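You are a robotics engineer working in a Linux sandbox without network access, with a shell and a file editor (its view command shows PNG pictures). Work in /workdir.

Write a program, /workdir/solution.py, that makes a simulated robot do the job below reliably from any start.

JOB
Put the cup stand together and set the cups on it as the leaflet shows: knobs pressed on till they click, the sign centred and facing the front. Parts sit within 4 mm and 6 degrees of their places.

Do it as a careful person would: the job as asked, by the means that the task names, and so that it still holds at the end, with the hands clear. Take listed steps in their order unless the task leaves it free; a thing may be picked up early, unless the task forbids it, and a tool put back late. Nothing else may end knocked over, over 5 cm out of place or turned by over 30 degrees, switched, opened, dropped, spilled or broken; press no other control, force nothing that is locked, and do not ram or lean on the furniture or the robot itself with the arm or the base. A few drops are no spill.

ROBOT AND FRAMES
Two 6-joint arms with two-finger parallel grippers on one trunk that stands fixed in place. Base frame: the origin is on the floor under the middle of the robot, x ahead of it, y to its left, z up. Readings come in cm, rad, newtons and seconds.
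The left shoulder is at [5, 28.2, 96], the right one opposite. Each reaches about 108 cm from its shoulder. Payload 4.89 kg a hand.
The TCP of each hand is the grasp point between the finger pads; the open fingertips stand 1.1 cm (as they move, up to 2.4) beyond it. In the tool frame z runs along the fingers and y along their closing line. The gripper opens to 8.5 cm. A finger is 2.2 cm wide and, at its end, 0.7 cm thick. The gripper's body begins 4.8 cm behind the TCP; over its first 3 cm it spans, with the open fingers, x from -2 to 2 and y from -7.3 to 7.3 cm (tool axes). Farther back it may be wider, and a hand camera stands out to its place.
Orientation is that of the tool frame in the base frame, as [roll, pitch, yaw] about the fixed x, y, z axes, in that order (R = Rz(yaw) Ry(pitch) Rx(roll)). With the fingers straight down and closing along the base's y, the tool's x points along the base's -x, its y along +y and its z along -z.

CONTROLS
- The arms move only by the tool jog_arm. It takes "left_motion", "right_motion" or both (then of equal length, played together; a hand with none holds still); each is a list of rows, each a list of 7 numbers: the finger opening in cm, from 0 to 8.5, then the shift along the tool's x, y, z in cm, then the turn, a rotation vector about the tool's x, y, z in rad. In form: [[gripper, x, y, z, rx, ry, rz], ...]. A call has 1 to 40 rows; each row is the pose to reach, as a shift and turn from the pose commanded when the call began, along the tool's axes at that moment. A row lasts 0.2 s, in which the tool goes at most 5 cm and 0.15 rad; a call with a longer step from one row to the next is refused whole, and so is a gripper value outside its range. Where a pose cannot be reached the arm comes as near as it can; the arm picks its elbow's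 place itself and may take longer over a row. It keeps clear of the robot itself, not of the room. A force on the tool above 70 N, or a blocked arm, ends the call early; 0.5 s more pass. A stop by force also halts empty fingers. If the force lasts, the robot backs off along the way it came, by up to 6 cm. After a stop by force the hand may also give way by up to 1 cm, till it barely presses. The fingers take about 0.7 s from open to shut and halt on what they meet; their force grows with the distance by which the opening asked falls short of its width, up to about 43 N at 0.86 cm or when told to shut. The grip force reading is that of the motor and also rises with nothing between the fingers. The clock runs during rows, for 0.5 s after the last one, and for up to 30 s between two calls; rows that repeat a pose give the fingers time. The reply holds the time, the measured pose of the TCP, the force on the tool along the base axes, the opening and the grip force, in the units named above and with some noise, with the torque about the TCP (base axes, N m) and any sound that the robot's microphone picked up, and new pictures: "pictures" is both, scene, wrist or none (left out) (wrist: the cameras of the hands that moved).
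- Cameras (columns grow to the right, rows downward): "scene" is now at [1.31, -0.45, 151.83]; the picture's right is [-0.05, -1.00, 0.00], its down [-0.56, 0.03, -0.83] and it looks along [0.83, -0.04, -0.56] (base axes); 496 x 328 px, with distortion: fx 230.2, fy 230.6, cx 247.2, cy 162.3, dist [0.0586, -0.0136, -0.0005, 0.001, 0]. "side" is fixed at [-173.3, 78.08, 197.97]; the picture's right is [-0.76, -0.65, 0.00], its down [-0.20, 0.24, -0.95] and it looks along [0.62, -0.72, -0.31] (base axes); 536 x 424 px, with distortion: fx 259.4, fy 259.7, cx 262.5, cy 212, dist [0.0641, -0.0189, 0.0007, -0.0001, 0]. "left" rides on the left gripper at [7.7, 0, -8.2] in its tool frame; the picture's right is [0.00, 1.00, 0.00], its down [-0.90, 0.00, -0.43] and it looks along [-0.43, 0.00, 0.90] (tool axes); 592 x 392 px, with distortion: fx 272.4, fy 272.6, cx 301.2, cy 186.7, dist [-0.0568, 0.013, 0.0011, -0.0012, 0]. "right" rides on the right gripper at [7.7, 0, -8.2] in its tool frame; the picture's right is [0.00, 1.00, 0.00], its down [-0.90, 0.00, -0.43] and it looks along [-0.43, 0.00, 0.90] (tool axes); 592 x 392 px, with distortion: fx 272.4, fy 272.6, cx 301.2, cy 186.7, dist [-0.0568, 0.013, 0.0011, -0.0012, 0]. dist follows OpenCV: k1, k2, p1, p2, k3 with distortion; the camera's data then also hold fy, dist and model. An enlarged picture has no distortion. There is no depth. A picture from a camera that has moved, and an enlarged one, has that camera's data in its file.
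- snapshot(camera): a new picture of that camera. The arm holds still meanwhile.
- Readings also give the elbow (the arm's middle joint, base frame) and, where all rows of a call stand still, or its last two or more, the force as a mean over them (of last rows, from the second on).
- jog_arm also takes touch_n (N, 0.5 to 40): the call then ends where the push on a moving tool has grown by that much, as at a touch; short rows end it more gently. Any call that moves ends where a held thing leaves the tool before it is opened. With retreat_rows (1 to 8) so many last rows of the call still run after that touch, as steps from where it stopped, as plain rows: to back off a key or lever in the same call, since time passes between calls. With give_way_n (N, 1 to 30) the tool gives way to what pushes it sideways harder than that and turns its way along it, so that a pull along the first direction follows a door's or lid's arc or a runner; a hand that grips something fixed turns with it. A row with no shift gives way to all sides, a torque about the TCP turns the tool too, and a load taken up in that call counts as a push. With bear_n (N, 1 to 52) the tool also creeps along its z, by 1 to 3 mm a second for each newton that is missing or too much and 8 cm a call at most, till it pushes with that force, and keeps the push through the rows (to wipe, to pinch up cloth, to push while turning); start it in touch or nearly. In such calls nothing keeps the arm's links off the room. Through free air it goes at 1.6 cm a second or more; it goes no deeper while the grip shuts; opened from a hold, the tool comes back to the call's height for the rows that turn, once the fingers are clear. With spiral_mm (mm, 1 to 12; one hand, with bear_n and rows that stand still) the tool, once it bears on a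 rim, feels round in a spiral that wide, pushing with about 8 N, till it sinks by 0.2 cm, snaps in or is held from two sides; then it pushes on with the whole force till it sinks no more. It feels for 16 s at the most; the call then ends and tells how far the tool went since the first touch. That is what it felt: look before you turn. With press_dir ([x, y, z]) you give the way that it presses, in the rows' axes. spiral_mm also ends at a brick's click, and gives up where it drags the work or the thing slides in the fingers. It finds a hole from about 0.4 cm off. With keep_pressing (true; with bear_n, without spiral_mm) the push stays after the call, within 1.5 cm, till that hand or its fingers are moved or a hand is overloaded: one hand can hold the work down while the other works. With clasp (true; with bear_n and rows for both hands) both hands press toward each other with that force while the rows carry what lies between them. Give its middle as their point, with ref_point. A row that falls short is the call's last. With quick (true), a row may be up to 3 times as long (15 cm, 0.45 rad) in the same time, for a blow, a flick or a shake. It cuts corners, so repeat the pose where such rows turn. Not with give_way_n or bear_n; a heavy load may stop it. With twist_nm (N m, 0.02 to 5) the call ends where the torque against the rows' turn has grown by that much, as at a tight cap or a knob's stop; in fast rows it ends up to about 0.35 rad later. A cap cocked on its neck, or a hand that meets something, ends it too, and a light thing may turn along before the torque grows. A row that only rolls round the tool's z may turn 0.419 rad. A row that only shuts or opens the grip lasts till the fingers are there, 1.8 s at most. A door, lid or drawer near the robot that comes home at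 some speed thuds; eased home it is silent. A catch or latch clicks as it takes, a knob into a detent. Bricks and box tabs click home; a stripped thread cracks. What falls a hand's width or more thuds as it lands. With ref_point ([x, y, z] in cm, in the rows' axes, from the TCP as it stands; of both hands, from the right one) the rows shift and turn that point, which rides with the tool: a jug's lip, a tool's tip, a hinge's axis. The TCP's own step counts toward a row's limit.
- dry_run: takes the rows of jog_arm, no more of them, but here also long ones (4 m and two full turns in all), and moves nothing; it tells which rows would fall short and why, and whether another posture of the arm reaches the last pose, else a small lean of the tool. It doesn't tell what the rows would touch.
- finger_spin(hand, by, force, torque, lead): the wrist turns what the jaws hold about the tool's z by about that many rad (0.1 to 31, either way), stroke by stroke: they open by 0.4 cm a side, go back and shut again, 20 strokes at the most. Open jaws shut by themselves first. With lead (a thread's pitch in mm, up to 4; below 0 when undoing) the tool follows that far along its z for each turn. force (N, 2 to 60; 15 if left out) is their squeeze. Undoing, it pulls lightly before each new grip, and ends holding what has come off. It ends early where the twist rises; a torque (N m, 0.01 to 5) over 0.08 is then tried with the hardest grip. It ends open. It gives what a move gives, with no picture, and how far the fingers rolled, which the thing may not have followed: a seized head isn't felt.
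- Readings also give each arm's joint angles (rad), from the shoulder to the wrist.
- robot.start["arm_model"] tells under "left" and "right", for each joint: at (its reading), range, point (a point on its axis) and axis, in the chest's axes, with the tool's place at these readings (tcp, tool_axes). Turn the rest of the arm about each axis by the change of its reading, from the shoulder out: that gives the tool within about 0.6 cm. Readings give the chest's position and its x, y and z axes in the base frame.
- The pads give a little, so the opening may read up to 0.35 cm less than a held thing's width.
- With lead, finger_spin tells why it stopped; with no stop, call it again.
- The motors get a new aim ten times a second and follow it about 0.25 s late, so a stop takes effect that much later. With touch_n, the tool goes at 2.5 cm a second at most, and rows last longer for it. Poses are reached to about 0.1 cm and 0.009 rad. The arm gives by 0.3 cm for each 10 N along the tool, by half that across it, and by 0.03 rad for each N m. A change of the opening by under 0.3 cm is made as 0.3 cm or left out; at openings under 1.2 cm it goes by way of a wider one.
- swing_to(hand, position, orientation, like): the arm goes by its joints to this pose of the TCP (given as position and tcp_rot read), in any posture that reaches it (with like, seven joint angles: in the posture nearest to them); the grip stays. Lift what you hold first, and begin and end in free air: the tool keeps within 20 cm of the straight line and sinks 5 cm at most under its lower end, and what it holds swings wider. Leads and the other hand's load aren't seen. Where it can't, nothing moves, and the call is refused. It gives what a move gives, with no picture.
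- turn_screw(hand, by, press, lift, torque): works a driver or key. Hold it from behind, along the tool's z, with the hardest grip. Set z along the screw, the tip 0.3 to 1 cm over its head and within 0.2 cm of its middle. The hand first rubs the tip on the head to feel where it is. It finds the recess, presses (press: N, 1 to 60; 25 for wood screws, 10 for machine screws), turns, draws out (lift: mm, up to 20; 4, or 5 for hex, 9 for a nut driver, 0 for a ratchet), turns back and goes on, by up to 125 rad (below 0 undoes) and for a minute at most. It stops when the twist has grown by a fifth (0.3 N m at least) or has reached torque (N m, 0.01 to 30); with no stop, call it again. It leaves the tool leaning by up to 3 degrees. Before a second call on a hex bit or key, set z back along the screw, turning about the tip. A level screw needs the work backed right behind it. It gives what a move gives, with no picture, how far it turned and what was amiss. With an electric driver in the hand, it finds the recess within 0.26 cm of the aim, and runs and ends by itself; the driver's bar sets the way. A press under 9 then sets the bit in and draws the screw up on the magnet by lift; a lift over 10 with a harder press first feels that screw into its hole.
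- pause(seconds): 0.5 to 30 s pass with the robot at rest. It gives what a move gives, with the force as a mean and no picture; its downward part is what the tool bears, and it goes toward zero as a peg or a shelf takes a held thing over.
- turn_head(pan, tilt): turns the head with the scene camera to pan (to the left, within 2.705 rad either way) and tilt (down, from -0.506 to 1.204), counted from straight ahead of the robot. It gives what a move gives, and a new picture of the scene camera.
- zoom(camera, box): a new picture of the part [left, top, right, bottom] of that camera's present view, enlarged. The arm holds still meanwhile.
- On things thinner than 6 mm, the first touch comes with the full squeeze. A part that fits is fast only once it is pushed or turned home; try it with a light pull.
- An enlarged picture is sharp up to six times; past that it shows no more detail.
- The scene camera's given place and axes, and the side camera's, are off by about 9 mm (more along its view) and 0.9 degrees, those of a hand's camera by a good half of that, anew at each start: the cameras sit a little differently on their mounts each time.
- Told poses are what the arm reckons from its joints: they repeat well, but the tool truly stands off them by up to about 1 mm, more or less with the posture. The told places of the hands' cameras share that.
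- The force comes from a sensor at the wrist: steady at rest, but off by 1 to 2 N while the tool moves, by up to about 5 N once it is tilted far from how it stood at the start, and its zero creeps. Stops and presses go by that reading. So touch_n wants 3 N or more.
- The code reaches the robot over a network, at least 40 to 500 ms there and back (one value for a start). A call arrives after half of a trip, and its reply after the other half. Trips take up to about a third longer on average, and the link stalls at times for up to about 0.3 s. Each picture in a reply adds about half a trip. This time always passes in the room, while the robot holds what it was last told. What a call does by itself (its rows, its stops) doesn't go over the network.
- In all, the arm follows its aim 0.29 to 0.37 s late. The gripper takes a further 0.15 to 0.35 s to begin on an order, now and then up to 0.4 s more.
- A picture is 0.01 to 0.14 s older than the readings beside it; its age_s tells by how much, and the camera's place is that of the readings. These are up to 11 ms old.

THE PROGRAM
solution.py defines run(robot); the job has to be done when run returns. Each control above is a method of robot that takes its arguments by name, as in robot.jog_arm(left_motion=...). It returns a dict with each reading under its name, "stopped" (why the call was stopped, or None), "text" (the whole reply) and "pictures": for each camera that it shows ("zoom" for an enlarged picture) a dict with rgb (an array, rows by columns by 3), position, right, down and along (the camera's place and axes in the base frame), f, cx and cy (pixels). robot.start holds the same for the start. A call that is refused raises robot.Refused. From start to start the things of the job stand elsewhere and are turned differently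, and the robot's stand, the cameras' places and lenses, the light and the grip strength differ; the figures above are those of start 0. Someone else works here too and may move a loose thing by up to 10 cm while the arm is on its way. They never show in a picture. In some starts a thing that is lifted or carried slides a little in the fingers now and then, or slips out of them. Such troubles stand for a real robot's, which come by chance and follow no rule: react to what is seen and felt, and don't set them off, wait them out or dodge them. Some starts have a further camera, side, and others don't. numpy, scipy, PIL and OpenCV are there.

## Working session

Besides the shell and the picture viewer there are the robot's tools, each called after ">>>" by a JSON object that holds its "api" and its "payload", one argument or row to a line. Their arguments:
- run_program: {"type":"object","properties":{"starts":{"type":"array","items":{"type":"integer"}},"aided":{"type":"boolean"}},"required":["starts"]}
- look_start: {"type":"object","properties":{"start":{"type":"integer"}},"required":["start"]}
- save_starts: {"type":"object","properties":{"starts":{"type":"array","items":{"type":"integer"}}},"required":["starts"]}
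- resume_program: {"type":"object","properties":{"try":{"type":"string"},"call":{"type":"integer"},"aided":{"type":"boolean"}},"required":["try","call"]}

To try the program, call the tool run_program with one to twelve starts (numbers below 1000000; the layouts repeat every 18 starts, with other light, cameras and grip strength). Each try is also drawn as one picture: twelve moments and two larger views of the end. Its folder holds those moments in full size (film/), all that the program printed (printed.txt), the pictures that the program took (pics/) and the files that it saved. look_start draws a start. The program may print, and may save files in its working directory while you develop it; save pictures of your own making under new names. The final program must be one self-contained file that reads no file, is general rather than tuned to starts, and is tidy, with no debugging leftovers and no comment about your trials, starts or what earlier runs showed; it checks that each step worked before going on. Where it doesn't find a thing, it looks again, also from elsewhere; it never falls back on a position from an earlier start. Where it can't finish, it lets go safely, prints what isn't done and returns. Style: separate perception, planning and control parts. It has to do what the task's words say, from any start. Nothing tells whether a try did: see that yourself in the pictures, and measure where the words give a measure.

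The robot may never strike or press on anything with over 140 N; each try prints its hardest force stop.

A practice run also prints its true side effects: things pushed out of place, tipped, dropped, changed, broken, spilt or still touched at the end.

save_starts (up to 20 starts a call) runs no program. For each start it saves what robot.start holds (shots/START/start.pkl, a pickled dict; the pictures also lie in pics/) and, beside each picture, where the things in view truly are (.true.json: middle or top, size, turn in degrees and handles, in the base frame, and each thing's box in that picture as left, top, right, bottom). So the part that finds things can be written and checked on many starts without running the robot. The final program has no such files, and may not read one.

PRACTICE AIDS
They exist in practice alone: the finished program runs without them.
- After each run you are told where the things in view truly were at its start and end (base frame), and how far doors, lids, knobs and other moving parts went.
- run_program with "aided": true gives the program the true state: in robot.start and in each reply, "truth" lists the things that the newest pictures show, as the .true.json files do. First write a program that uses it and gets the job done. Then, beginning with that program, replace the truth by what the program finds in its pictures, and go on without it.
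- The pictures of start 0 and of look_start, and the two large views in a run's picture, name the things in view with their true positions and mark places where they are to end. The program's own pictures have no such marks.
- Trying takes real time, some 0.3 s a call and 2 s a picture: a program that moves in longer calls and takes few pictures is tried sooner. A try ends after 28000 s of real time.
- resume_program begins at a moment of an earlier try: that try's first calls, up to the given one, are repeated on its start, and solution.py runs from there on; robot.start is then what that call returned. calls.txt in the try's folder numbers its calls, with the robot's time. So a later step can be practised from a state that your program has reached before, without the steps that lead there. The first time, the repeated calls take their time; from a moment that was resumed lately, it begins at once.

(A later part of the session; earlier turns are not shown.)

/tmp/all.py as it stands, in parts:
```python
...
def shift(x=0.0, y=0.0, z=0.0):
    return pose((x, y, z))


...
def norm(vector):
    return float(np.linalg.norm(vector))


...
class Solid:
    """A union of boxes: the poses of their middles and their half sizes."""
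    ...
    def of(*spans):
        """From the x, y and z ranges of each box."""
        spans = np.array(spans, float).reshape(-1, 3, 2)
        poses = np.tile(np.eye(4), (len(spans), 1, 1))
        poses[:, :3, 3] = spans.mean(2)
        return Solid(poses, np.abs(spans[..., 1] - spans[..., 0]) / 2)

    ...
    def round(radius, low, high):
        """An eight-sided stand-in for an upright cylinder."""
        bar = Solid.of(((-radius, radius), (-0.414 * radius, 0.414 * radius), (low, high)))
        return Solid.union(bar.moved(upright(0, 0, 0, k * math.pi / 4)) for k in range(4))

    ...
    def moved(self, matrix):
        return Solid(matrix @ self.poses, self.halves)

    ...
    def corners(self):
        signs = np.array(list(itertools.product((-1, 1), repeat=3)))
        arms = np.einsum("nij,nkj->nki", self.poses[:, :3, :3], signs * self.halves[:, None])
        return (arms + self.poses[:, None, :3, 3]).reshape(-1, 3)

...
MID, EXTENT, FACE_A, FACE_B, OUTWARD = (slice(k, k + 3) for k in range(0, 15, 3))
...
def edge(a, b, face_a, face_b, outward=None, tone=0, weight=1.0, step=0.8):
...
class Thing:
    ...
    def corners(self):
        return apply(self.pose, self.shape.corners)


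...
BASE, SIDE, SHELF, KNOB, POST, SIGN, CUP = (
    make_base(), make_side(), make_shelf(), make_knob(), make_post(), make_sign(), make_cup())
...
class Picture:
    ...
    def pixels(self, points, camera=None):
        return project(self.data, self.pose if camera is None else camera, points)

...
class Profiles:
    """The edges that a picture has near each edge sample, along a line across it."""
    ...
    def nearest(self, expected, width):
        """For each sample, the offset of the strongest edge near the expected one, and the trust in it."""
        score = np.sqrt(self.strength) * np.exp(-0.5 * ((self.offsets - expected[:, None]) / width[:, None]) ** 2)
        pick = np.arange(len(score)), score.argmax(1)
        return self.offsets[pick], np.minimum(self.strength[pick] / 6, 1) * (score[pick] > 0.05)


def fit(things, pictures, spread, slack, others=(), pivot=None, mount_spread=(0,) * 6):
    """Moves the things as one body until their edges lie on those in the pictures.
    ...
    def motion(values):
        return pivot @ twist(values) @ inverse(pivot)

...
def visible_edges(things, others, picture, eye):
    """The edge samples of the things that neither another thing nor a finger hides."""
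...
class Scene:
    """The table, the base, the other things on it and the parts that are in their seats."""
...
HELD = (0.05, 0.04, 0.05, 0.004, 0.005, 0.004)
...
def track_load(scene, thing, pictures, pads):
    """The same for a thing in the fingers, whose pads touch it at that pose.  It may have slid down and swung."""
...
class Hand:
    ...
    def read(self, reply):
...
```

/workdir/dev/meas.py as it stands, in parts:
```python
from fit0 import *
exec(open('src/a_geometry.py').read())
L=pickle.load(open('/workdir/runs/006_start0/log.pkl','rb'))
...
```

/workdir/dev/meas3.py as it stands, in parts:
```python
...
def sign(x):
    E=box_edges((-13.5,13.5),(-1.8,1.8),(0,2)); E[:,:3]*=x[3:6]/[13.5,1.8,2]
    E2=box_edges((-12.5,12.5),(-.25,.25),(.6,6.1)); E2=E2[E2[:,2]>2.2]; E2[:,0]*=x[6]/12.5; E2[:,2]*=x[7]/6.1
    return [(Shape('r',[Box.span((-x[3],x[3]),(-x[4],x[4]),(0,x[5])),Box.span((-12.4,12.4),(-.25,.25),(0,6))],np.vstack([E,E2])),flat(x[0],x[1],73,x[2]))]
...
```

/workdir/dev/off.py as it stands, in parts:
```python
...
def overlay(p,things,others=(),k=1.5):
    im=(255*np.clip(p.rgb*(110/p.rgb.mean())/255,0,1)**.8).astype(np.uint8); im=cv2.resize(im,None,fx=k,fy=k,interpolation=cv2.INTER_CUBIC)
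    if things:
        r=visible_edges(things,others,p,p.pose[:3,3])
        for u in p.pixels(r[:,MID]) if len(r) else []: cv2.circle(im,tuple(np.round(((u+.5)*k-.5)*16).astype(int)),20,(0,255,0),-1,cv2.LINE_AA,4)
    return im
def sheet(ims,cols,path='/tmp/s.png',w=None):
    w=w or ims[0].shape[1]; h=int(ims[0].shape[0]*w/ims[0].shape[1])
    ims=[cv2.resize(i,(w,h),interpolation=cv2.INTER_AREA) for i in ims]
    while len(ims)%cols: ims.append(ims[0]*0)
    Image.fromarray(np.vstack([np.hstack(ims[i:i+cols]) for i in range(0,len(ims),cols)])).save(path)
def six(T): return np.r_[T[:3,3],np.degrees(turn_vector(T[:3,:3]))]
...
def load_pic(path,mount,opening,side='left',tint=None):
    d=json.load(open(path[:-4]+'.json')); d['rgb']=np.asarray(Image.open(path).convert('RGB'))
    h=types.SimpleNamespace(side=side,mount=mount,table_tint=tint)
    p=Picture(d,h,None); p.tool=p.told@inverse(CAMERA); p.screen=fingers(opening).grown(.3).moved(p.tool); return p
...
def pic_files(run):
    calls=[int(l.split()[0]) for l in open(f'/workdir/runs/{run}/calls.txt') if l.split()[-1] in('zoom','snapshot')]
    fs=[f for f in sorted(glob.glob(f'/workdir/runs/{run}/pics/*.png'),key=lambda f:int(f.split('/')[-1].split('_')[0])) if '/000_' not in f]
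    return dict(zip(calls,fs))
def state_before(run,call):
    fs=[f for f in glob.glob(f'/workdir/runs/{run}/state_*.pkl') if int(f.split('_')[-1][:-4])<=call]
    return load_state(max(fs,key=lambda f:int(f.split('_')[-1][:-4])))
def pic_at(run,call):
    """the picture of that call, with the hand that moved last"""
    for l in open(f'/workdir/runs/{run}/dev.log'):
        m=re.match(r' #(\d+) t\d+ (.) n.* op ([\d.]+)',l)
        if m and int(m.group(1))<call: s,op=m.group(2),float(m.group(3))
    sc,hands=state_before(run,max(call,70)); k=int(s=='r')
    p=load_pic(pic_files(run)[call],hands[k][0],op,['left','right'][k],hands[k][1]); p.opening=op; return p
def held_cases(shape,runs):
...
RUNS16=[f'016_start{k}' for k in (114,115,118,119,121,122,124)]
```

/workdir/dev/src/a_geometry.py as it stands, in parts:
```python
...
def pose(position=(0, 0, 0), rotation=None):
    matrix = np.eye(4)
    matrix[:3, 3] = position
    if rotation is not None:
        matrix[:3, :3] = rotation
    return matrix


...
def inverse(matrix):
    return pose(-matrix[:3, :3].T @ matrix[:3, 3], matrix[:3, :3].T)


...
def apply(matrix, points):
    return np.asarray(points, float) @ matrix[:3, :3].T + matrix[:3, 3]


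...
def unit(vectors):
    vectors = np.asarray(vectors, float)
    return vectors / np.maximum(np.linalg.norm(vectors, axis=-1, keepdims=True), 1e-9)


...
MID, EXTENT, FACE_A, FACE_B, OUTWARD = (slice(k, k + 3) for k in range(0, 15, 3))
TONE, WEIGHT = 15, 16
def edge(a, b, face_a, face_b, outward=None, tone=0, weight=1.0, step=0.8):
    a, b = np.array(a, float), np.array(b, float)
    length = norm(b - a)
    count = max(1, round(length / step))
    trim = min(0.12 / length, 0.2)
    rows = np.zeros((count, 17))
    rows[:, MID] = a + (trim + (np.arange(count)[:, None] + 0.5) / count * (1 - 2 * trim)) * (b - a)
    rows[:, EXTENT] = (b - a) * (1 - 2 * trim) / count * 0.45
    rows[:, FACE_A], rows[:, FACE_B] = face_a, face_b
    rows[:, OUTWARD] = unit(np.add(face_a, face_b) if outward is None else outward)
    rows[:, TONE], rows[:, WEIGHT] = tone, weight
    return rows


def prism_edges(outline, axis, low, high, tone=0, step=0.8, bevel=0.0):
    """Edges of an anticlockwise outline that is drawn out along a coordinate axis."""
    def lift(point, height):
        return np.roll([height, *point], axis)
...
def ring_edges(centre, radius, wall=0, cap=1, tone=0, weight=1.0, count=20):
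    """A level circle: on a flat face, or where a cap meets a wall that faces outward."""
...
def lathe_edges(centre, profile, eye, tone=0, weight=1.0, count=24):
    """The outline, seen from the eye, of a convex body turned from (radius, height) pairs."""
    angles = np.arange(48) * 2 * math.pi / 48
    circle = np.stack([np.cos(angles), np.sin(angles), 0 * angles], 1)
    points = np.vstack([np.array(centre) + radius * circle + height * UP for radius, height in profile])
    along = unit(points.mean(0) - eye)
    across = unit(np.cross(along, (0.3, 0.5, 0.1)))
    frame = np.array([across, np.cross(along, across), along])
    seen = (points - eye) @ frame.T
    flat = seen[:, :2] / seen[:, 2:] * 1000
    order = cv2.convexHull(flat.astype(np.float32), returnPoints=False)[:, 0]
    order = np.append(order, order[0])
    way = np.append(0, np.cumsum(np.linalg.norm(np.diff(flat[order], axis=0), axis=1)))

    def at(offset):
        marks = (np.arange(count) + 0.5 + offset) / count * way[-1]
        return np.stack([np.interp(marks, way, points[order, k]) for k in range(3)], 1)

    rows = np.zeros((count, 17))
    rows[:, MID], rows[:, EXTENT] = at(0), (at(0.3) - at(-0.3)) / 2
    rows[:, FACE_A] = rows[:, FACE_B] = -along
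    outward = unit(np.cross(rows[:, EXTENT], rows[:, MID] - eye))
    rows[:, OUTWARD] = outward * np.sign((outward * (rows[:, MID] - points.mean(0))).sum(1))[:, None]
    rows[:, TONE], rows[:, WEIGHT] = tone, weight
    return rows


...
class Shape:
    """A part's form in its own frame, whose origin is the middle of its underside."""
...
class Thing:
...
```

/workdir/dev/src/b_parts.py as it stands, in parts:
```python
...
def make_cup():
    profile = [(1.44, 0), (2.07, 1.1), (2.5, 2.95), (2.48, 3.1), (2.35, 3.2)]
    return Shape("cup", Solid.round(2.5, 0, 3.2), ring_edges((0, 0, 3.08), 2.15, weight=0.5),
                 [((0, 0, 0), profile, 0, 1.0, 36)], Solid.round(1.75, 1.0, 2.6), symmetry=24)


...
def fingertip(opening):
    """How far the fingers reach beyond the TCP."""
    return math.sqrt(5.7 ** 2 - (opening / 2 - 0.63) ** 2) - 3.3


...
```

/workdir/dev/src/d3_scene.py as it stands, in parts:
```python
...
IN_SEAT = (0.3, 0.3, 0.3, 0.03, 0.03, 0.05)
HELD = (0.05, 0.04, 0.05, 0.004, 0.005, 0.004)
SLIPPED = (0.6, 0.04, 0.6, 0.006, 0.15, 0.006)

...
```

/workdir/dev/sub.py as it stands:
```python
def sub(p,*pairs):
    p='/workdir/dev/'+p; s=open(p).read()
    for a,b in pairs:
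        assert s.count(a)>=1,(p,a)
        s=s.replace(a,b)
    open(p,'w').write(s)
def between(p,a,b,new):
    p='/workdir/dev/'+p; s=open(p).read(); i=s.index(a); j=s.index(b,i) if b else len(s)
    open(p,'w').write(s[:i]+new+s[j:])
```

View /tmp/s.png

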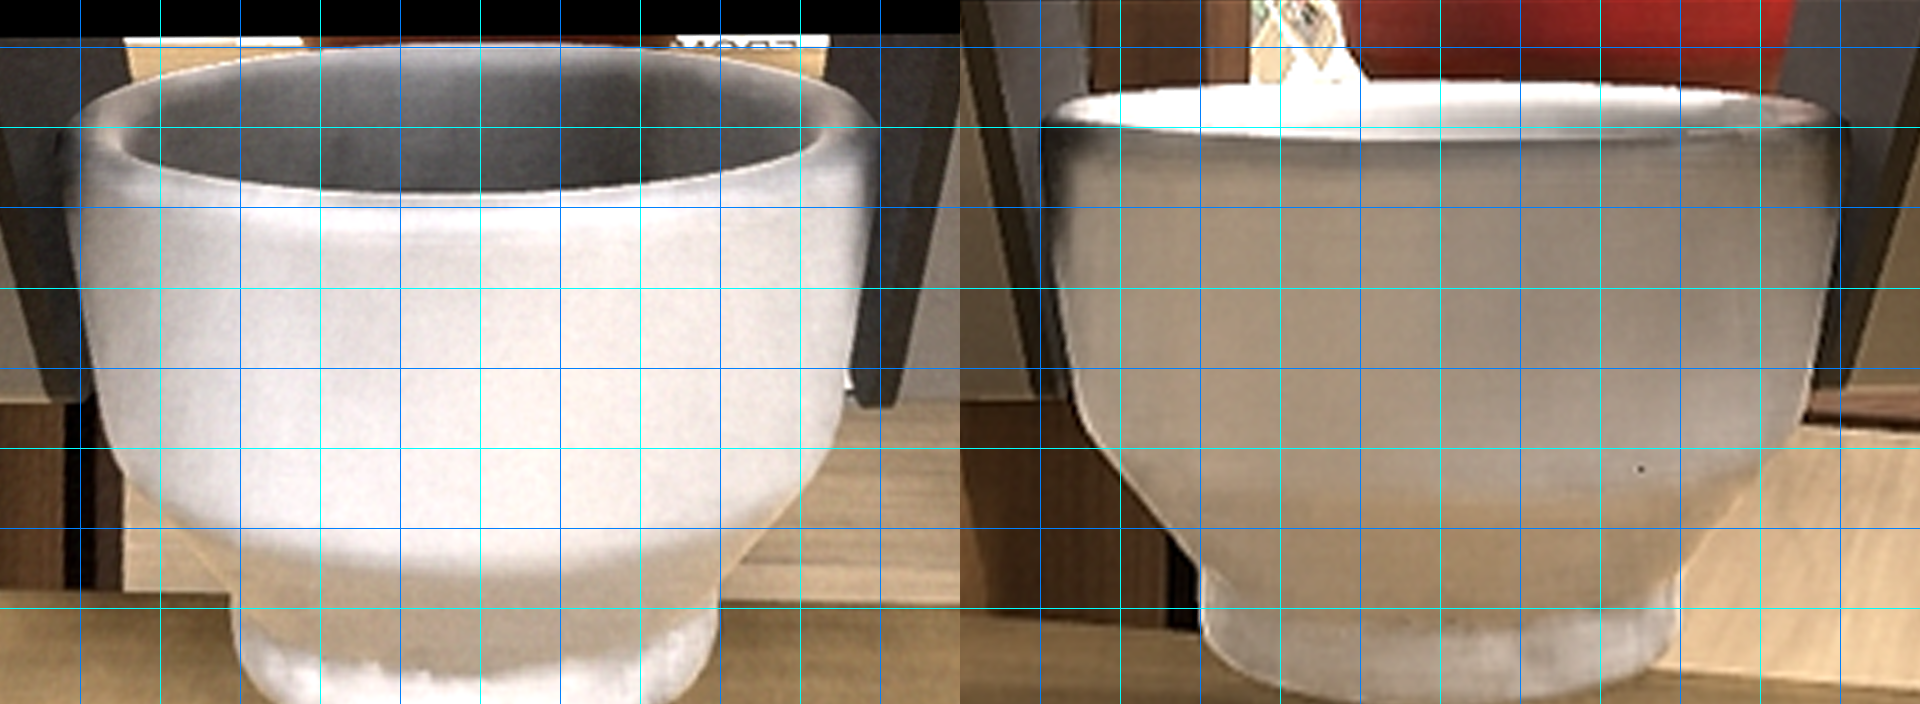

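```bash
cd /workdir/dev && cat > /tmp/e.py <<'EOF'
exec(open('/workdir/dev/sub.py').read())
sub('src/a_geometry.py',
('''    """The outline, seen from the eye, of a convex body turned from (radius, height) pairs."""''',
'''    """The outline, seen from the eye, of a body turned from (radius, height) pairs; hollow stretches are left out."""'''),
('''    rows[:, TONE], rows[:, WEIGHT] = tone, weight
    return rows


def moved_edges''','''    rows[:, TONE], rows[:, WEIGHT] = tone, weight
    x, y, z = (rows[:, MID] - centre).T
    radii, heights = np.transpose(profile)
    return rows[np.hypot(x, y) < np.interp(z, heights, radii) + 0.04]


def moved_edges'''))
EOF
python /tmp/e.py; cat > /tmp/c3.py <<'EOF'
exec(open('/workdir/dev/off.py').read())
from scipy.optimize import minimize
C=held_cases(CUP,RUNS16); P=[pic_at(c[0],c[1]) for c in C]
def cup(v):
    rf,rs,zs,ro,rt,ri,zi=v
    profile=[(rf,0),(rf,.35),(rs,zs),(ro,3.0),(ro-.02,3.1),(rt,3.2)]
    return Shape('cup',CUP.solid,ring_edges((0,0,zi),ri,wall=1,cap=0,count=30),[((0,0,0),profile,0,1.,48)],CUP.screen,24)
def resid(v):
    sh=cup(v); out=[]
    for c,p in zip(C,P):
        t=Thing(sh,p.tool@inverse(c[3].pose)); m=fit([t],[p],(.07,.07,.05,.004,.005,.004),.25,(),p.tool); t.pose=m.motion@t.pose
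        rows=visible_edges([t],(),p,p.pose[:3,3]); pr=Profiles(p,p.pose,rows,.2)
        f,tr=pr.nearest(np.zeros(len(pr.rows)),.08*pr.scale); loc=apply(inverse(t.pose),pr.rows[:,MID]); eye=apply(inverse(t.pose),p.pose[:3,3])
        for l,a,b,s,r in zip(loc,f,tr,pr.scale,pr.rows):
            near=l[:2]@unit(eye[:2])/np.hypot(*l[:2])
            kind='inner' if abs(l[2]-zi_)<1e-3 else 'foot' if l[2]<.3 else 'shoulder' if l[2]<1.5 else 'wall' if l[2]<2.9 else 'rimside' if near>-.6 else 'rimfar'
            if b>.4: out.append((kind,c[2][0],abs(c[4])>.4,a/s))
        out.append(('sup','',False,m.support))
        d=six(inverse(p.tool)@m.motion@p.tool); out+= [('dx','',False,d[0]),('dz','',False,d[2])]
    return out
for v in ([1.48,2.18,1.3,2.48,2.36,2.22,3.17],[1.48,2.18,1.35,2.49,2.36,2.2,3.15]):
    zi_=v[-1]; R=resid(v); print(v)
    for k in ('foot','shoulder','wall','rimside','rimfar','inner','sup','dx','dz'):
        print(' ',k,*[f"{c}{int(t)}: {np.median(x):+.3f}({len(x)})" for c in ('','r','w','g') for t in (False,True) for x in [[r[3] for r in R if r[:3]==(k,c,t)]] if x])
EOF
python /tmp/c3.py
```

```text
[1.48, 2.18, 1.3, 2.48, 2.36, 2.22, 3.17]
  foot r0: -0.001(45) r1: -0.000(9) w0: +0.003(17) w1: +0.002(57) g0: +0.005(9)
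  shoulder r0: +0.014(131) r1: -0.030(4) w0: +0.023(106) w1: +0.003(21) g0: +0.019(189)
  wall r0: +0.020(55) r1: +0.009(4) w0: +0.033(36) w1: +0.022(3) g0: +0.015(61)
  rimside r0: +0.017(39) r1: -0.011(3) w0: +0.034(32) w1: +0.017(13) g0: +0.009(48)
  rimfar r0: +0.001(150) r1: +0.000(11) w0: +0.025(107) w1: +0.020(57) g0: +0.010(165)
  inner r0: -0.009(157) r1: +0.005(11) w0: -0.007(108) w1: +0.006(71) g0: -0.008(168)
  sup 0: +0.973(43)
  dx 0: +0.031(43)
  dz 0: -0.020(43)
[1.48, 2.18, 1.35, 2.49, 2.36, 2.2, 3.15]
  foot r0: -0.004(52) r1: +0.000(9) w0: +0.002(23) w1: +0.003(58) g0: +0.014(17)
  shoulder r0: +0.028(118) r1: -0.012(3) w0: +0.034(97) w1: +0.020(19) g0: +0.031(174)
  wall r0: +0.015(53) r1: +0.008(4) w0: +0.025(35) w1: +0.025(5) g0: +0.004(59)
  rimside r0: +0.008(37) r1: -0.013(3) w0: +0.026(32) w1: +0.010(13) g0: +0.013(47)
  rimfar r0: +0.003(151) r1: -0.000(11) w0: +0.029(107) w1: +0.018(57) g0: +0.011(165)
  inner r0: -0.008(159) r1: -0.002(12) w0: -0.008(108) w1: -0.001(73) g0: -0.007(168)
  sup 0: +0.975(43)
  dx 0: +0.035(43)
  dz 0: -0.024(43)
```

```bash
cd /workdir/dev && cat > /tmp/e.py <<'EOF'
exec(open('/workdir/dev/sub.py').read())
between('src/b_parts.py','def make_cup','def make_block','''def make_cup():
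    profile = [(1.48, 0), (1.48, 0.35), (2.2, 1.3), (2.5, 3.0), (2.48, 3.1), (2.38, 3.2)]
    near_lip = ring_edges((0, 0, 3.17), 2.21, wall=1, cap=0, count=30)
    return Shape("cup", Solid.round(2.5, 0, 3.2), near_lip, [((0, 0, 0), profile, 0, 1.0, 48)],
                 Solid.round(1.75, 1.0, 2.6), symmetry=24)


''')
EOF
python /tmp/e.py; cat > /tmp/c4.py <<'EOF'
exec(open('/workdir/dev/off.py').read())
C=held_cases(CUP,RUNS16)
for c in C:
    p=pic_at(c[0],c[1]); P=p.tool@inverse(c[3].pose); t=Thing(CUP,P.copy()); sc=Scene(73); pads=p.tool@shift(z=fingertip(p.opening)-.6)
    ok=track_load(sc,t,[p],pads); m=fit([t],[p],(.01,)*3+(.001,)*3,.1,(),pads); m0=fit([Thing(CUP,P)],[p],HELD,.6,(),pads)
    d=six(inverse(pads)@t.pose@inverse(P)@pads); foot=(inverse(P)@t.pose)[:3,3]
    print(c[0][-3:],c[1],c[2][0],c[4],f"{m0.support:.2f} {m.support:.2f}",d[[0,1,2,4]],'foot',foot, '<<<' if norm(foot[:2])>.12 else '')
EOF
python /tmp/c4.py
```

```text
114 371 r 0.0 1.00 1.00 [ 0.01  0.   -0.04  0.01] foot [-0.01  0.    0.04] 
114 387 r 0.0 1.00 1.00 [ 0.03  0.   -0.02 -0.01] foot [-0.03  0.    0.02] 
114 404 w 0.0 0.94 0.96 [ 0.07  0.   -0.04 -0.13] foot [-0.06  0.    0.04] 
114 422 w 0.45 0.97 0.97 [-0.03 -0.    0.04  0.02] foot [ 0.04 -0.   -0.02] 
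114 439 g 0.0 1.00 1.00 [ 0.05 -0.    0.02  0.01] foot [-0.05  0.   -0.02] 
114 454 g 0.0 1.00 1.00 [-0.03  0.02 -0.06 -0.02] foot [0.03 0.02 0.06] 
115 380 r 0.0 0.75 0.86 [-0.13 -0.09  0.14 -1.04] foot [ 0.17 -0.09 -0.14] <<<
115 395 r 0.45 0.72 0.85 [-0.06 -0.07  0.08 -0.39] foot [ 0.1  -0.07 -0.05] <<<
115 410 w 0.0 0.79 0.78 [ 0.02 -0.08 -0.01 -0.11] foot [-0.02 -0.08  0.01] 
115 429 w 0.45 0.79 0.79 [ 0.02 -0.01 -0.01 -0.06] foot [-0.02 -0.01  0.  ] 
115 445 g 0.0 0.82 0.93 [-0.13 -0.03  0.23 -5.63] foot [ 0.34 -0.03 -0.22] <<<
115 460 g 0.0 0.86 0.83 [ 0.02 -0.06  0.03 -0.  ] foot [-0.02 -0.06 -0.03] 
118 407 r 0.0 1.00 1.00 [ 0.06 -0.05  0.03 -0.01] foot [-0.06 -0.05 -0.03] 
118 422 r 0.15 1.00 1.00 [ 0.04 -0.04  0.02 -0.03] foot [-0.03 -0.04 -0.03] 
118 437 w 0.0 0.97 0.97 [ 0.07 -0.04  0.   -0.07] foot [-0.06 -0.04 -0.  ] 
118 453 w 0.6 0.97 0.97 [ 0.03 -0.03  0.01 -0.03] foot [-0.02 -0.03 -0.02] 
118 468 g 0.0 1.00 1.00 [ 0.03 -0.04 -0.03 -0.01] foot [-0.03 -0.04  0.03] 
118 485 g 0.0 1.00 1.00 [ 0.06 -0.03 -0.03 -0.09] foot [-0.06 -0.03  0.03] 
119 377 r 0.15 0.97 0.97 [-0.04 -0.07 -0.02 -0.03] foot [ 0.04 -0.07  0.02] 
119 392 r 0.0 1.00 0.98 [-0.08 -0.08 -0.04  0.02] foot [ 0.08 -0.08  0.04] 
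119 407 w 0.0 0.95 0.95 [-0.   -0.07 -0.07 -0.08] foot [ 0.   -0.07  0.07] 
119 426 w 0.3 0.95 0.98 [-0.08 -0.07 -0.08 -0.13] foot [ 0.06 -0.06  0.1 ] 
119 443 g 0.0 0.91 0.91 [-0.04 -0.05 -0.02  0.  ] foot [ 0.04 -0.05  0.02] 
119 460 g 0.0 0.89 0.89 [-0.   -0.04 -0.01 -0.05] foot [ 0.   -0.04  0.01] 
121 370 r 0.0 1.00 1.00 [ 0.04  0.02 -0.02 -0.04] foot [-0.04  0.02  0.02] 
121 385 r 0.3 1.00 1.00 [0.05 0.02 0.06 0.05] foot [-0.03  0.02 -0.07] 
121 400 w 0.0 1.00 1.00 [ 0.08  0.01 -0.01 -0.03] foot [-0.08  0.01  0.01] 
121 415 w 0.75 1.00 1.00 [ 0.03  0.01  0.03 -0.06] foot [-0.    0.01 -0.05] 
121 433 g 0.0 1.00 1.00 [0.05 0.   0.02 0.01] foot [-0.05 -0.   -0.02] 
121 448 g 0.0 0.97 0.97 [0.04 0.   0.02 0.01] foot [-0.04 -0.   -0.02] 
122 370 r 0.3 0.86 0.98 [-0.04 -0.03  0.21 -0.07] foot [ 0.11 -0.03 -0.19] 
122 385 r 0.3 0.98 0.98 [ 0.02 -0.04  0.06 -0.  ] foot [ 0.   -0.04 -0.06] 
122 400 w 0.0 0.49 0.80 [-0.06  0.03 -0.22  0.24] foot [0.05 0.03 0.22] 
122 420 w 0.15 1.00 1.00 [ 0.06 -0.03  0.01 -0.03] foot [-0.06 -0.03 -0.02] 
122 438 g 0.0 0.90 0.90 [-0.02  0.   -0.02 -0.01] foot [0.02 0.01 0.02] 
122 454 g 0.0 0.76 0.85 [ 0.13  0.03 -0.14 -0.74] foot [-0.1   0.04  0.14] 
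124 401 r 0.0 0.75 0.77 [-0.02 -0.03  0.    0.04] foot [ 0.02 -0.03 -0.  ] 
124 419 r 0.15 1.00 1.00 [-0.03 -0.02 -0.02  0.09] foot [ 0.03 -0.02  0.02] 
124 434 w -0.15 1.00 1.00 [ 0.04 -0.02 -0.01  0.1 ] foot [-0.04 -0.02  0.02] 
124 455 w 0.75 0.66 0.85 [ 0.02 -0.   -0.13 -1.47] foot [-0.04 -0.01  0.07] 
124 483 w 0.75 1.00 1.00 [-0.   -0.02 -0.02 -0.25] foot [ 0.   -0.02  0.01] 
124 500 g 0.0 1.00 1.00 [ 0.01 -0.01 -0.03 -0.02] foot [-0.01 -0.01  0.03] 
124 515 g 0.0 0.98 0.98 [ 0.   -0.01 -0.02  0.  ] foot [-0.   -0.01  0.02] 
```

```bash
cd /workdir/dev && cat > /tmp/e.py <<'EOF'
exec(open('/workdir/dev/sub.py').read())
sub('src/d3_scene.py',('HELD = (0.05, 0.04, 0.05,','HELD = (0.09, 0.1, 0.07,'),('SLIPPED = (0.6, 0.04,','SLIPPED = (0.6, 0.1,'))
EOF
python /tmp/e.py; python /tmp/c4.py | awk '$5<0.93 || /<<</'; sed 's/CUP/KNOB/g' /tmp/c4.py > /tmp/c5.py; python /tmp/c5.py; cat > /tmp/c6.py <<'EOF'
exec(open('/workdir/dev/off.py').read())
C=held_cases(KNOB,RUNS16); ims=[]
for c in C[::7][:6]:
    p=pic_at(c[0],c[1]); t=Thing(KNOB,p.tool@inverse(c[3].pose)); im=overlay(p,[t],k=900/p.size[0]); ims.append(im)
sheet(ims,3,w=660)
EOF
python /tmp/c6.py
```

```text
115 380 r 0.0 1.00 1.00 [-0.03 -0.17  0.01  0.06] foot [ 0.03 -0.17 -0.01] <<<
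115 395 r 0.45 0.98 0.98 [-0.02 -0.16  0.01 -0.03] foot [ 0.02 -0.16 -0.  ] <<<
115 410 w 0.0 1.00 1.00 [ 0.11 -0.15 -0.09 -0.12] foot [-0.1  -0.15  0.09] <<<
115 429 w 0.45 0.79 0.79 [ 0.04 -0.02 -0.04 -0.09] foot [-0.05 -0.02  0.02] 
115 445 g 0.0 1.00 1.00 [ 0.01 -0.14 -0.03 -0.04] foot [-0.01 -0.14  0.02] <<<
115 460 g 0.0 1.00 0.99 [ 0.09 -0.14  0.01  0.02] foot [-0.09 -0.13 -0.01] <<<
118 437 w 0.0 1.00 1.00 [ 0.11 -0.06 -0.06 -0.05] foot [-0.11 -0.06  0.06] <<<
119 377 r 0.15 1.00 1.00 [-0.06 -0.11 -0.   -0.  ] foot [ 0.06 -0.11  0.01] <<<
119 392 r 0.0 1.00 1.00 [-0.08 -0.1  -0.04  0.06] foot [ 0.08 -0.1   0.04] <<<
122 400 w 0.0 0.74 0.76 [-0.12  0.01 -0.11 -0.04] foot [0.12 0.01 0.11] <<<
122 438 g 0.0 0.90 0.93 [-0.02  0.01 -0.03 -0.01] foot [0.02 0.01 0.03] 
122 454 g 0.0 0.90 0.90 [ 0.06  0.02 -0.03 -0.05] foot [-0.06  0.02  0.03] 
124 401 r 0.0 0.84 0.81 [-0.   -0.1  -0.04 -0.  ] foot [ 0.   -0.1   0.04] 
124 455 w 0.75 0.72 0.93 [-0.01 -0.06 -0.09 -1.51] foot [ 0.01 -0.07  0.06] 
114 207 k 0.0 1.00 1.00 [ 0.06  0.02  0.05 -0.01] foot [-0.06  0.02 -0.05] 
114 224 k 0.0 1.00 1.00 [-0.02  0.01  0.02 -0.01] foot [ 0.02  0.01 -0.02] 
114 243 k 0.0 1.00 1.00 [-0.03  0.02  0.01 -0.01] foot [ 0.03  0.02 -0.01] 
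114 259 k 0.0 1.00 1.00 [-0.05  0.02 -0.01 -0.01] foot [0.05 0.02 0.01] 
114 275 k 0.0 1.00 1.00 [-0.01  0.02  0.01 -0.01] foot [ 0.01  0.02 -0.01] 
114 291 k 0.0 1.00 1.00 [ 0.1   0.02  0.07 -0.01] foot [-0.1   0.02 -0.07] 
115 211 k 0.15 1.00 1.00 [-0.02 -0.02  0.01 -0.01] foot [ 0.03 -0.02 -0.01] 
115 228 k 0.0 0.78 1.00 [-0.16 -0.11  0.12 -1.34] foot [ 0.18 -0.11 -0.12] <<<
115 245 k 0.0 1.00 1.00 [ 0.03 -0.02  0.04 -0.01] foot [-0.03 -0.02 -0.04] 
115 264 k 0.0 0.80 1.00 [-0.2  -0.13  0.17 -0.99] foot [ 0.21 -0.13 -0.17] <<<
115 281 k 0.0 1.00 1.00 [ 0.01 -0.03  0.03 -0.02] foot [-0.01 -0.03 -0.03] 
115 298 k 0.15 0.75 1.00 [-0.07 -0.12  0.19 -1.04] foot [ 0.12 -0.12 -0.17] <<<
118 252 k 0.15 1.00 1.00 [ 0.04 -0.01  0.04 -0.01] foot [-0.03 -0.01 -0.05] 
118 269 k 0.0 1.00 1.00 [ 0.01 -0.03  0.03 -0.01] foot [-0.01 -0.03 -0.03] 
118 286 k 0.0 1.00 1.00 [-0.06 -0.01 -0.01 -0.01] foot [ 0.06 -0.01  0.01] 
118 305 k 0.0 1.00 1.00 [ 0.06 -0.06  0.05 -0.01] foot [-0.06 -0.06 -0.05] 
118 322 k 0.0 1.00 1.00 [-0.02 -0.    0.02 -0.02] foot [ 0.02 -0.   -0.02] 
118 339 k 0.0 1.00 1.00 [ 0.04 -0.04  0.04 -0.01] foot [-0.04 -0.04 -0.04] 
119 219 k 0.0 1.00 1.00 [-0.06  0.04 -0.01 -0.01] foot [0.06 0.04 0.01] 
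119 236 k 0.0 0.88 1.00 [-0.14 -0.1   0.16 -1.45] foot [ 0.17 -0.1  -0.16] <<<
119 253 k 0.0 1.00 1.00 [-0.03  0.03  0.01 -0.01] foot [ 0.03  0.03 -0.01] 
119 270 k 0.0 0.88 1.00 [-0.17 -0.09  0.1  -1.83] foot [ 0.2  -0.09 -0.1 ] <<<
119 291 k 0.0 1.00 1.00 [-0.02  0.04  0.02 -0.02] foot [ 0.02  0.04 -0.02] 
119 307 k 0.0 1.00 1.00 [-0.11  0.04 -0.04 -0.01] foot [0.11 0.04 0.04] 
121 180 k 0.0 1.00 1.00 [-0.02  0.02  0.02 -0.02] foot [ 0.02  0.02 -0.02] 
121 198 k 0.3 1.00 1.00 [-0.02  0.01  0.02 -0.  ] foot [ 0.02  0.01 -0.02] 
121 214 k 0.0 1.00 1.00 [-0.02  0.03 -0.   -0.  ] foot [0.02 0.03 0.  ] 
121 231 k 0.3 1.00 1.00 [-0.01  0.    0.02 -0.  ] foot [ 0.02  0.   -0.02] 
121 250 k 0.0 1.00 1.00 [-0.03  0.03 -0.   -0.01] foot [0.03 0.03 0.  ] 
121 268 k -0.15 1.00 1.00 [ 0.01  0.02  0.02 -0.01] foot [-0.02  0.02 -0.02] 
122 210 k 0.0 1.00 1.00 [ 0.   -0.01  0.02 -0.01] foot [-0.   -0.01 -0.02] 
122 227 k 0.0 0.75 1.00 [-0.06 -0.03  0.17 -2.26] foot [ 0.1  -0.03 -0.17] 
122 246 k 0.0 1.00 1.00 [ 0.01 -0.01  0.03 -0.02] foot [-0.01 -0.01 -0.03] 
122 263 k 0.0 1.00 1.00 [ 0.   -0.01  0.03 -0.02] foot [-0.   -0.01 -0.03] 
122 280 k 0.0 1.00 1.00 [ 0.12 -0.02  0.07 -0.01] foot [-0.12 -0.02 -0.07] <<<
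122 296 k 0.0 1.00 1.00 [ 0.08 -0.02  0.05 -0.01] foot [-0.08 -0.02 -0.05] 
124 229 k 0.0 1.00 1.00 [ 0.04 -0.01  0.04 -0.02] foot [-0.04 -0.01 -0.04] 
124 246 k 0.0 1.00 1.00 [-0.01 -0.    0.02 -0.02] foot [ 0.01 -0.   -0.02] 
124 263 k 0.0 1.00 1.00 [ 0.04 -0.02  0.04 -0.01] foot [-0.04 -0.02 -0.04] 
124 280 k 0.0 1.00 1.00 [-0.11 -0.02 -0.04 -0.01] foot [ 0.11 -0.02  0.04] 
124 297 k 0.0 1.00 1.00 [-0.02 -0.01  0.02 -0.02] foot [ 0.02 -0.01 -0.02] 
124 314 k 0.0 1.00 1.00 [-0.02 -0.    0.01 -0.02] foot [ 0.02 -0.   -0.01] 
```

View /tmp/s.png

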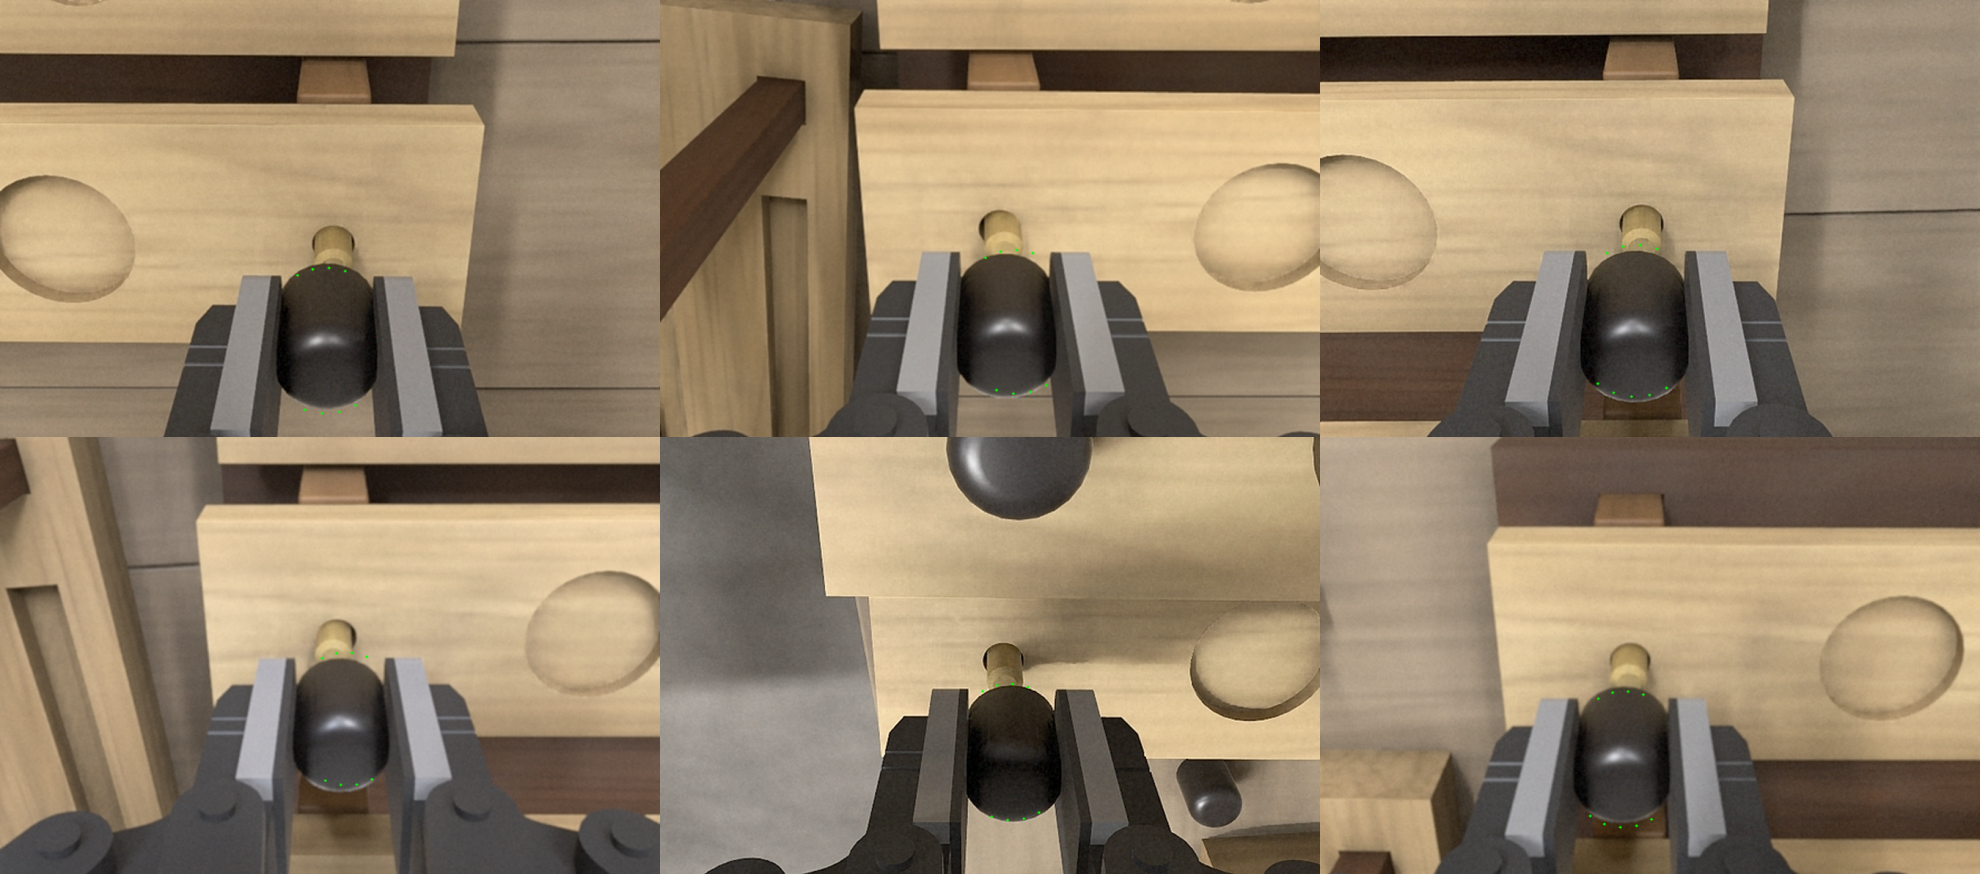

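```bash
cd /workdir/dev && cat > /tmp/p1.py <<'EOF'
exec(open('/workdir/dev/off.py').read())
ims=[]
for run in ('016_start114','016_start115','016_start121','016_start119'):
    sc,H=state_before(run,70)
    f=pic_files(run)[11]; p=load_pic(f,H[1][0],8.5)
    half,tip=4.25,fingertip(8.5)
    im=np.clip(255*(p.rgb*(110/p.rgb.mean())/255)**.7,0,255).astype(np.uint8)[200:392,140:460]; k=3
    im=cv2.resize(im,None,fx=k,fy=k,interpolation=cv2.INTER_CUBIC)
    for s in(-1,1):
        for c in Solid.of(((-1.1,1.1),(s*half,s*(half+.75)),(tip-3.75,tip))).moved(p.tool).corners():
            u=(p.pixels(c[None])[0]-(140,200)+.5)*k-.5; cv2.circle(im,tuple(np.round(u).astype(int)),2,(0,255,0),-1)
    ims.append(im)
sheet(ims,2)
EOF
python /tmp/p1.py
```

```text
(no output)
```

View /tmp/s.png

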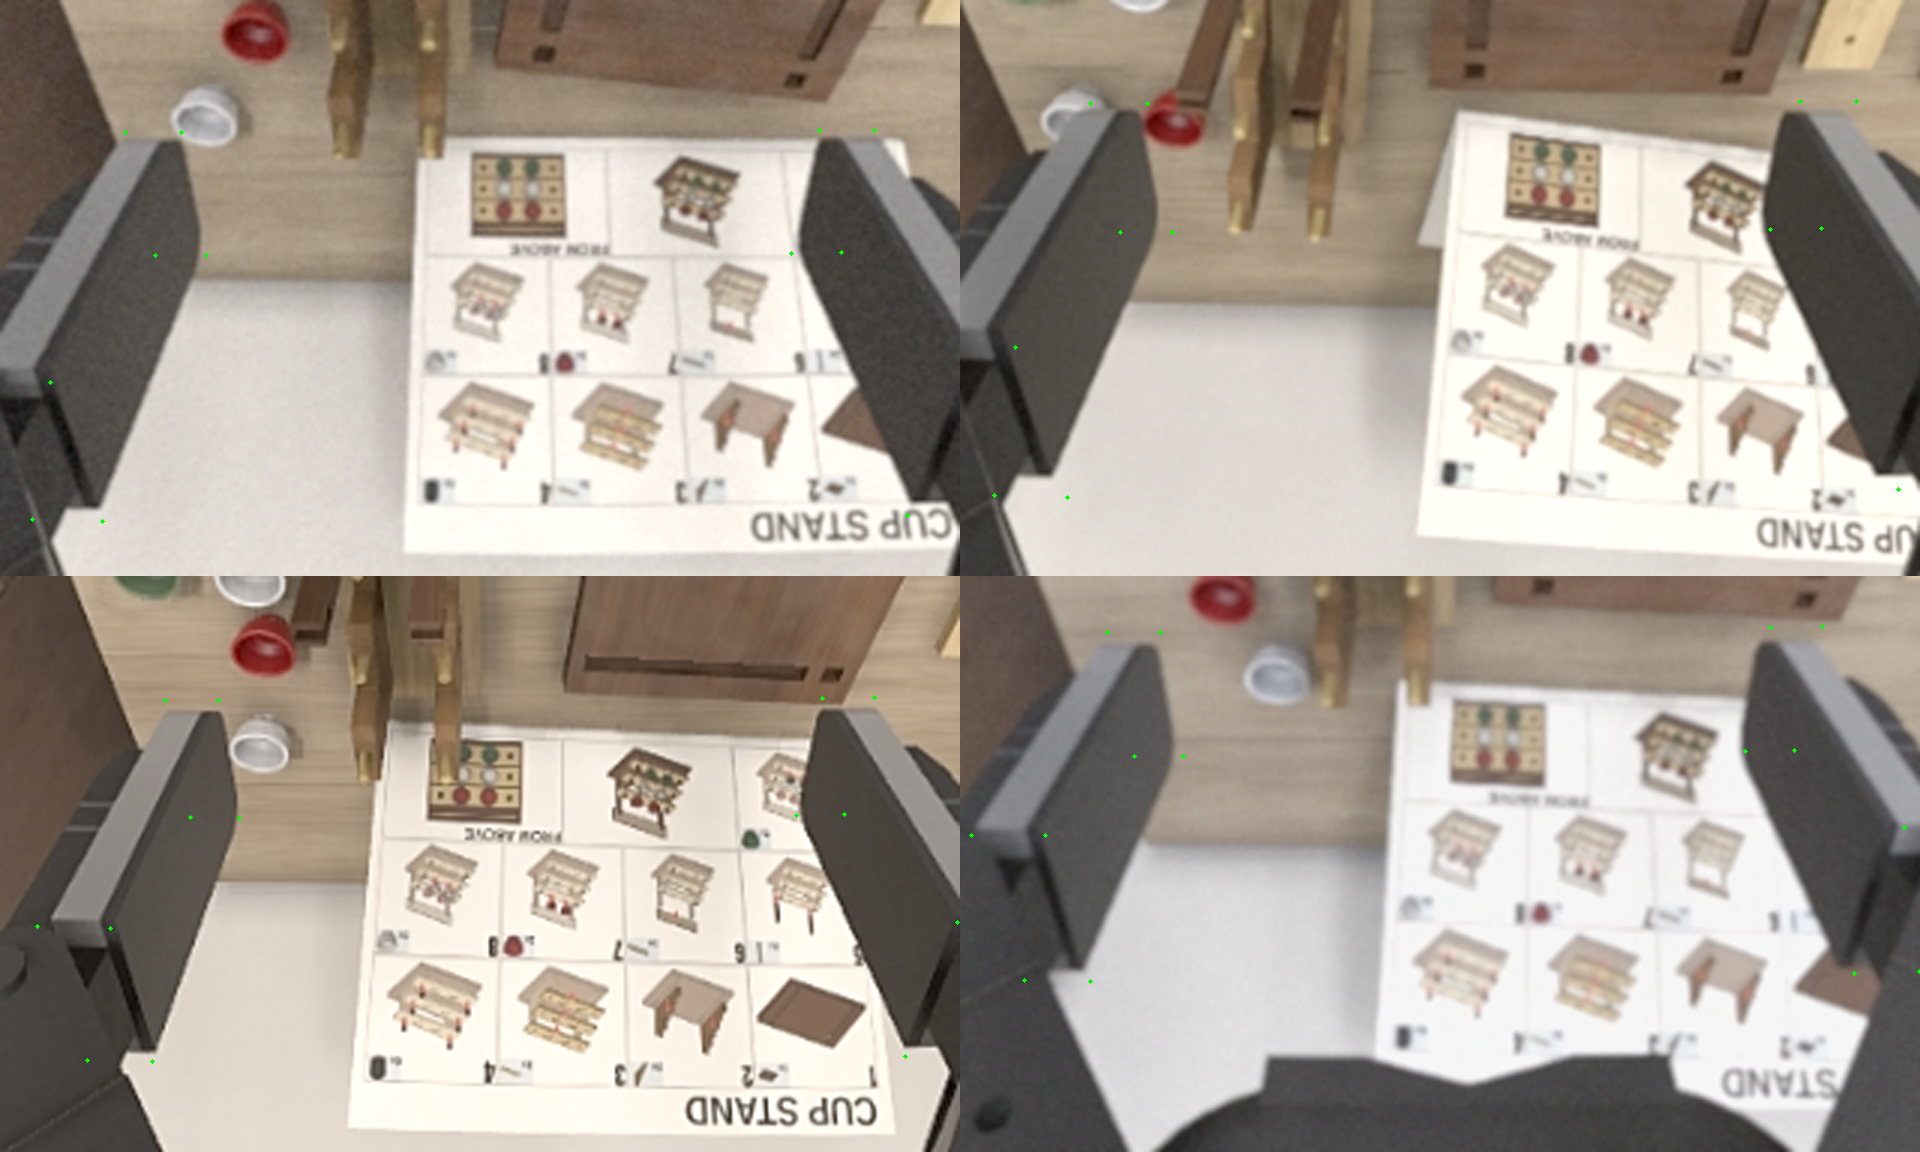

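```bash
cd /workdir/dev && cat > /tmp/p2.py <<'EOF'
exec(open('/workdir/dev/off.py').read())
X,Y,Z=np.eye(3)
def marks(half,tip,v):
    out=[]
    for s in(-1,1):
        x=1.08
        out+=[('tip',s,edge((x,s*(half+.15),tip-v[0]),(x,s*(half+.75),tip-v[0]),X,X,Z,0,1,.25)),
              ('inner',s,edge((x,s*(half+v[1]),tip-3.5),(x,s*(half+v[1]),tip-.4),X,X,-s*Y,-1,1,.5)),
              ('outer',s,edge((x,s*(half+v[2]),tip-3.5),(x,s*(half+v[2]),tip-.4),X,X,s*Y,0,1,.5)),
              ('heel',s,edge((x,s*(half+.15),tip-v[3]),(x,s*(half+.75),tip-v[3]),X,X,-Z,-1,1,.25)),
              ('far',s,edge((-v[4],s*half,tip-3.4),(-v[4],s*half,tip-.7),X,X,-X,1,1,.5)),
              ('end',s,edge((-.6,s*half,tip-v[5]),(.6,s*half,tip-v[5]),X,X,Z,1,1,.4))]
    return out
runs=[r.split('/')[-1] for r in sorted(glob.glob('/workdir/runs/016*'))]
PICS=[]
for run in runs:
    if run.endswith('118'): continue
    sc,H=state_before(run,70)
    for call,k in((3,0),(5,0),(9,1),(11,1)): PICS.append(load_pic(pic_files(run)[call],H[k][0],8.5))
v=np.array([.12,.13,.72,3.75,1.08,.1]); sign=dict(tip=(0,-1),inner=(1,-1),outer=(2,1),heel=(3,1),far=(4,1),end=(5,-1))
for it in range(3):
    R=collections.defaultdict(list)
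    for p in PICS:
        # lateral error first, from the symmetric edges
        for name,s,rows in marks(4.25,fingertip(8.5),v):
            rows=moved_edges(rows,p.tool); pr=Profiles(p,p.pose,rows,.3)
            f,t=pr.nearest(np.zeros(len(pr.rows)),.12*pr.scale)
            gain=((p.pixels(pr.rows[:,MID]+.01*pr.rows[:,OUTWARD])-pr.pixels)*pr.normals).sum(1)/.01
            if (t>.3).any(): R[name].append(np.median((f/gain)[t>.3]))
    for n,(k,sg) in sign.items(): v[k]+=sg*np.mean(R[n])
    print(v.round(3).tolist(),{n:(len(x),round(float(np.std(x)),3)) for n,x in R.items()})
EOF
python /tmp/p2.py
```

```text
[0.175, 0.17, 0.721, 3.723, 1.053, -0.0] {'tip': (88, 0.096), 'inner': (88, 0.082), 'outer': (88, 0.073), 'heel': (88, 0.07), 'far': (88, 0.157), 'end': (88, 0.139)}
[0.216, 0.17, 0.721, 3.71, 1.053, -0.0] {'tip': (88, 0.089), 'inner': (88, 0.082), 'outer': (88, 0.073), 'heel': (88, 0.077), 'far': (88, 0.157), 'end': (88, 0.142)}
[0.256, 0.17, 0.721, 3.709, 1.054, -0.001] {'tip': (88, 0.089), 'inner': (88, 0.082), 'outer': (88, 0.073), 'heel': (88, 0.076), 'far': (88, 0.157), 'end': (88, 0.142)}
```

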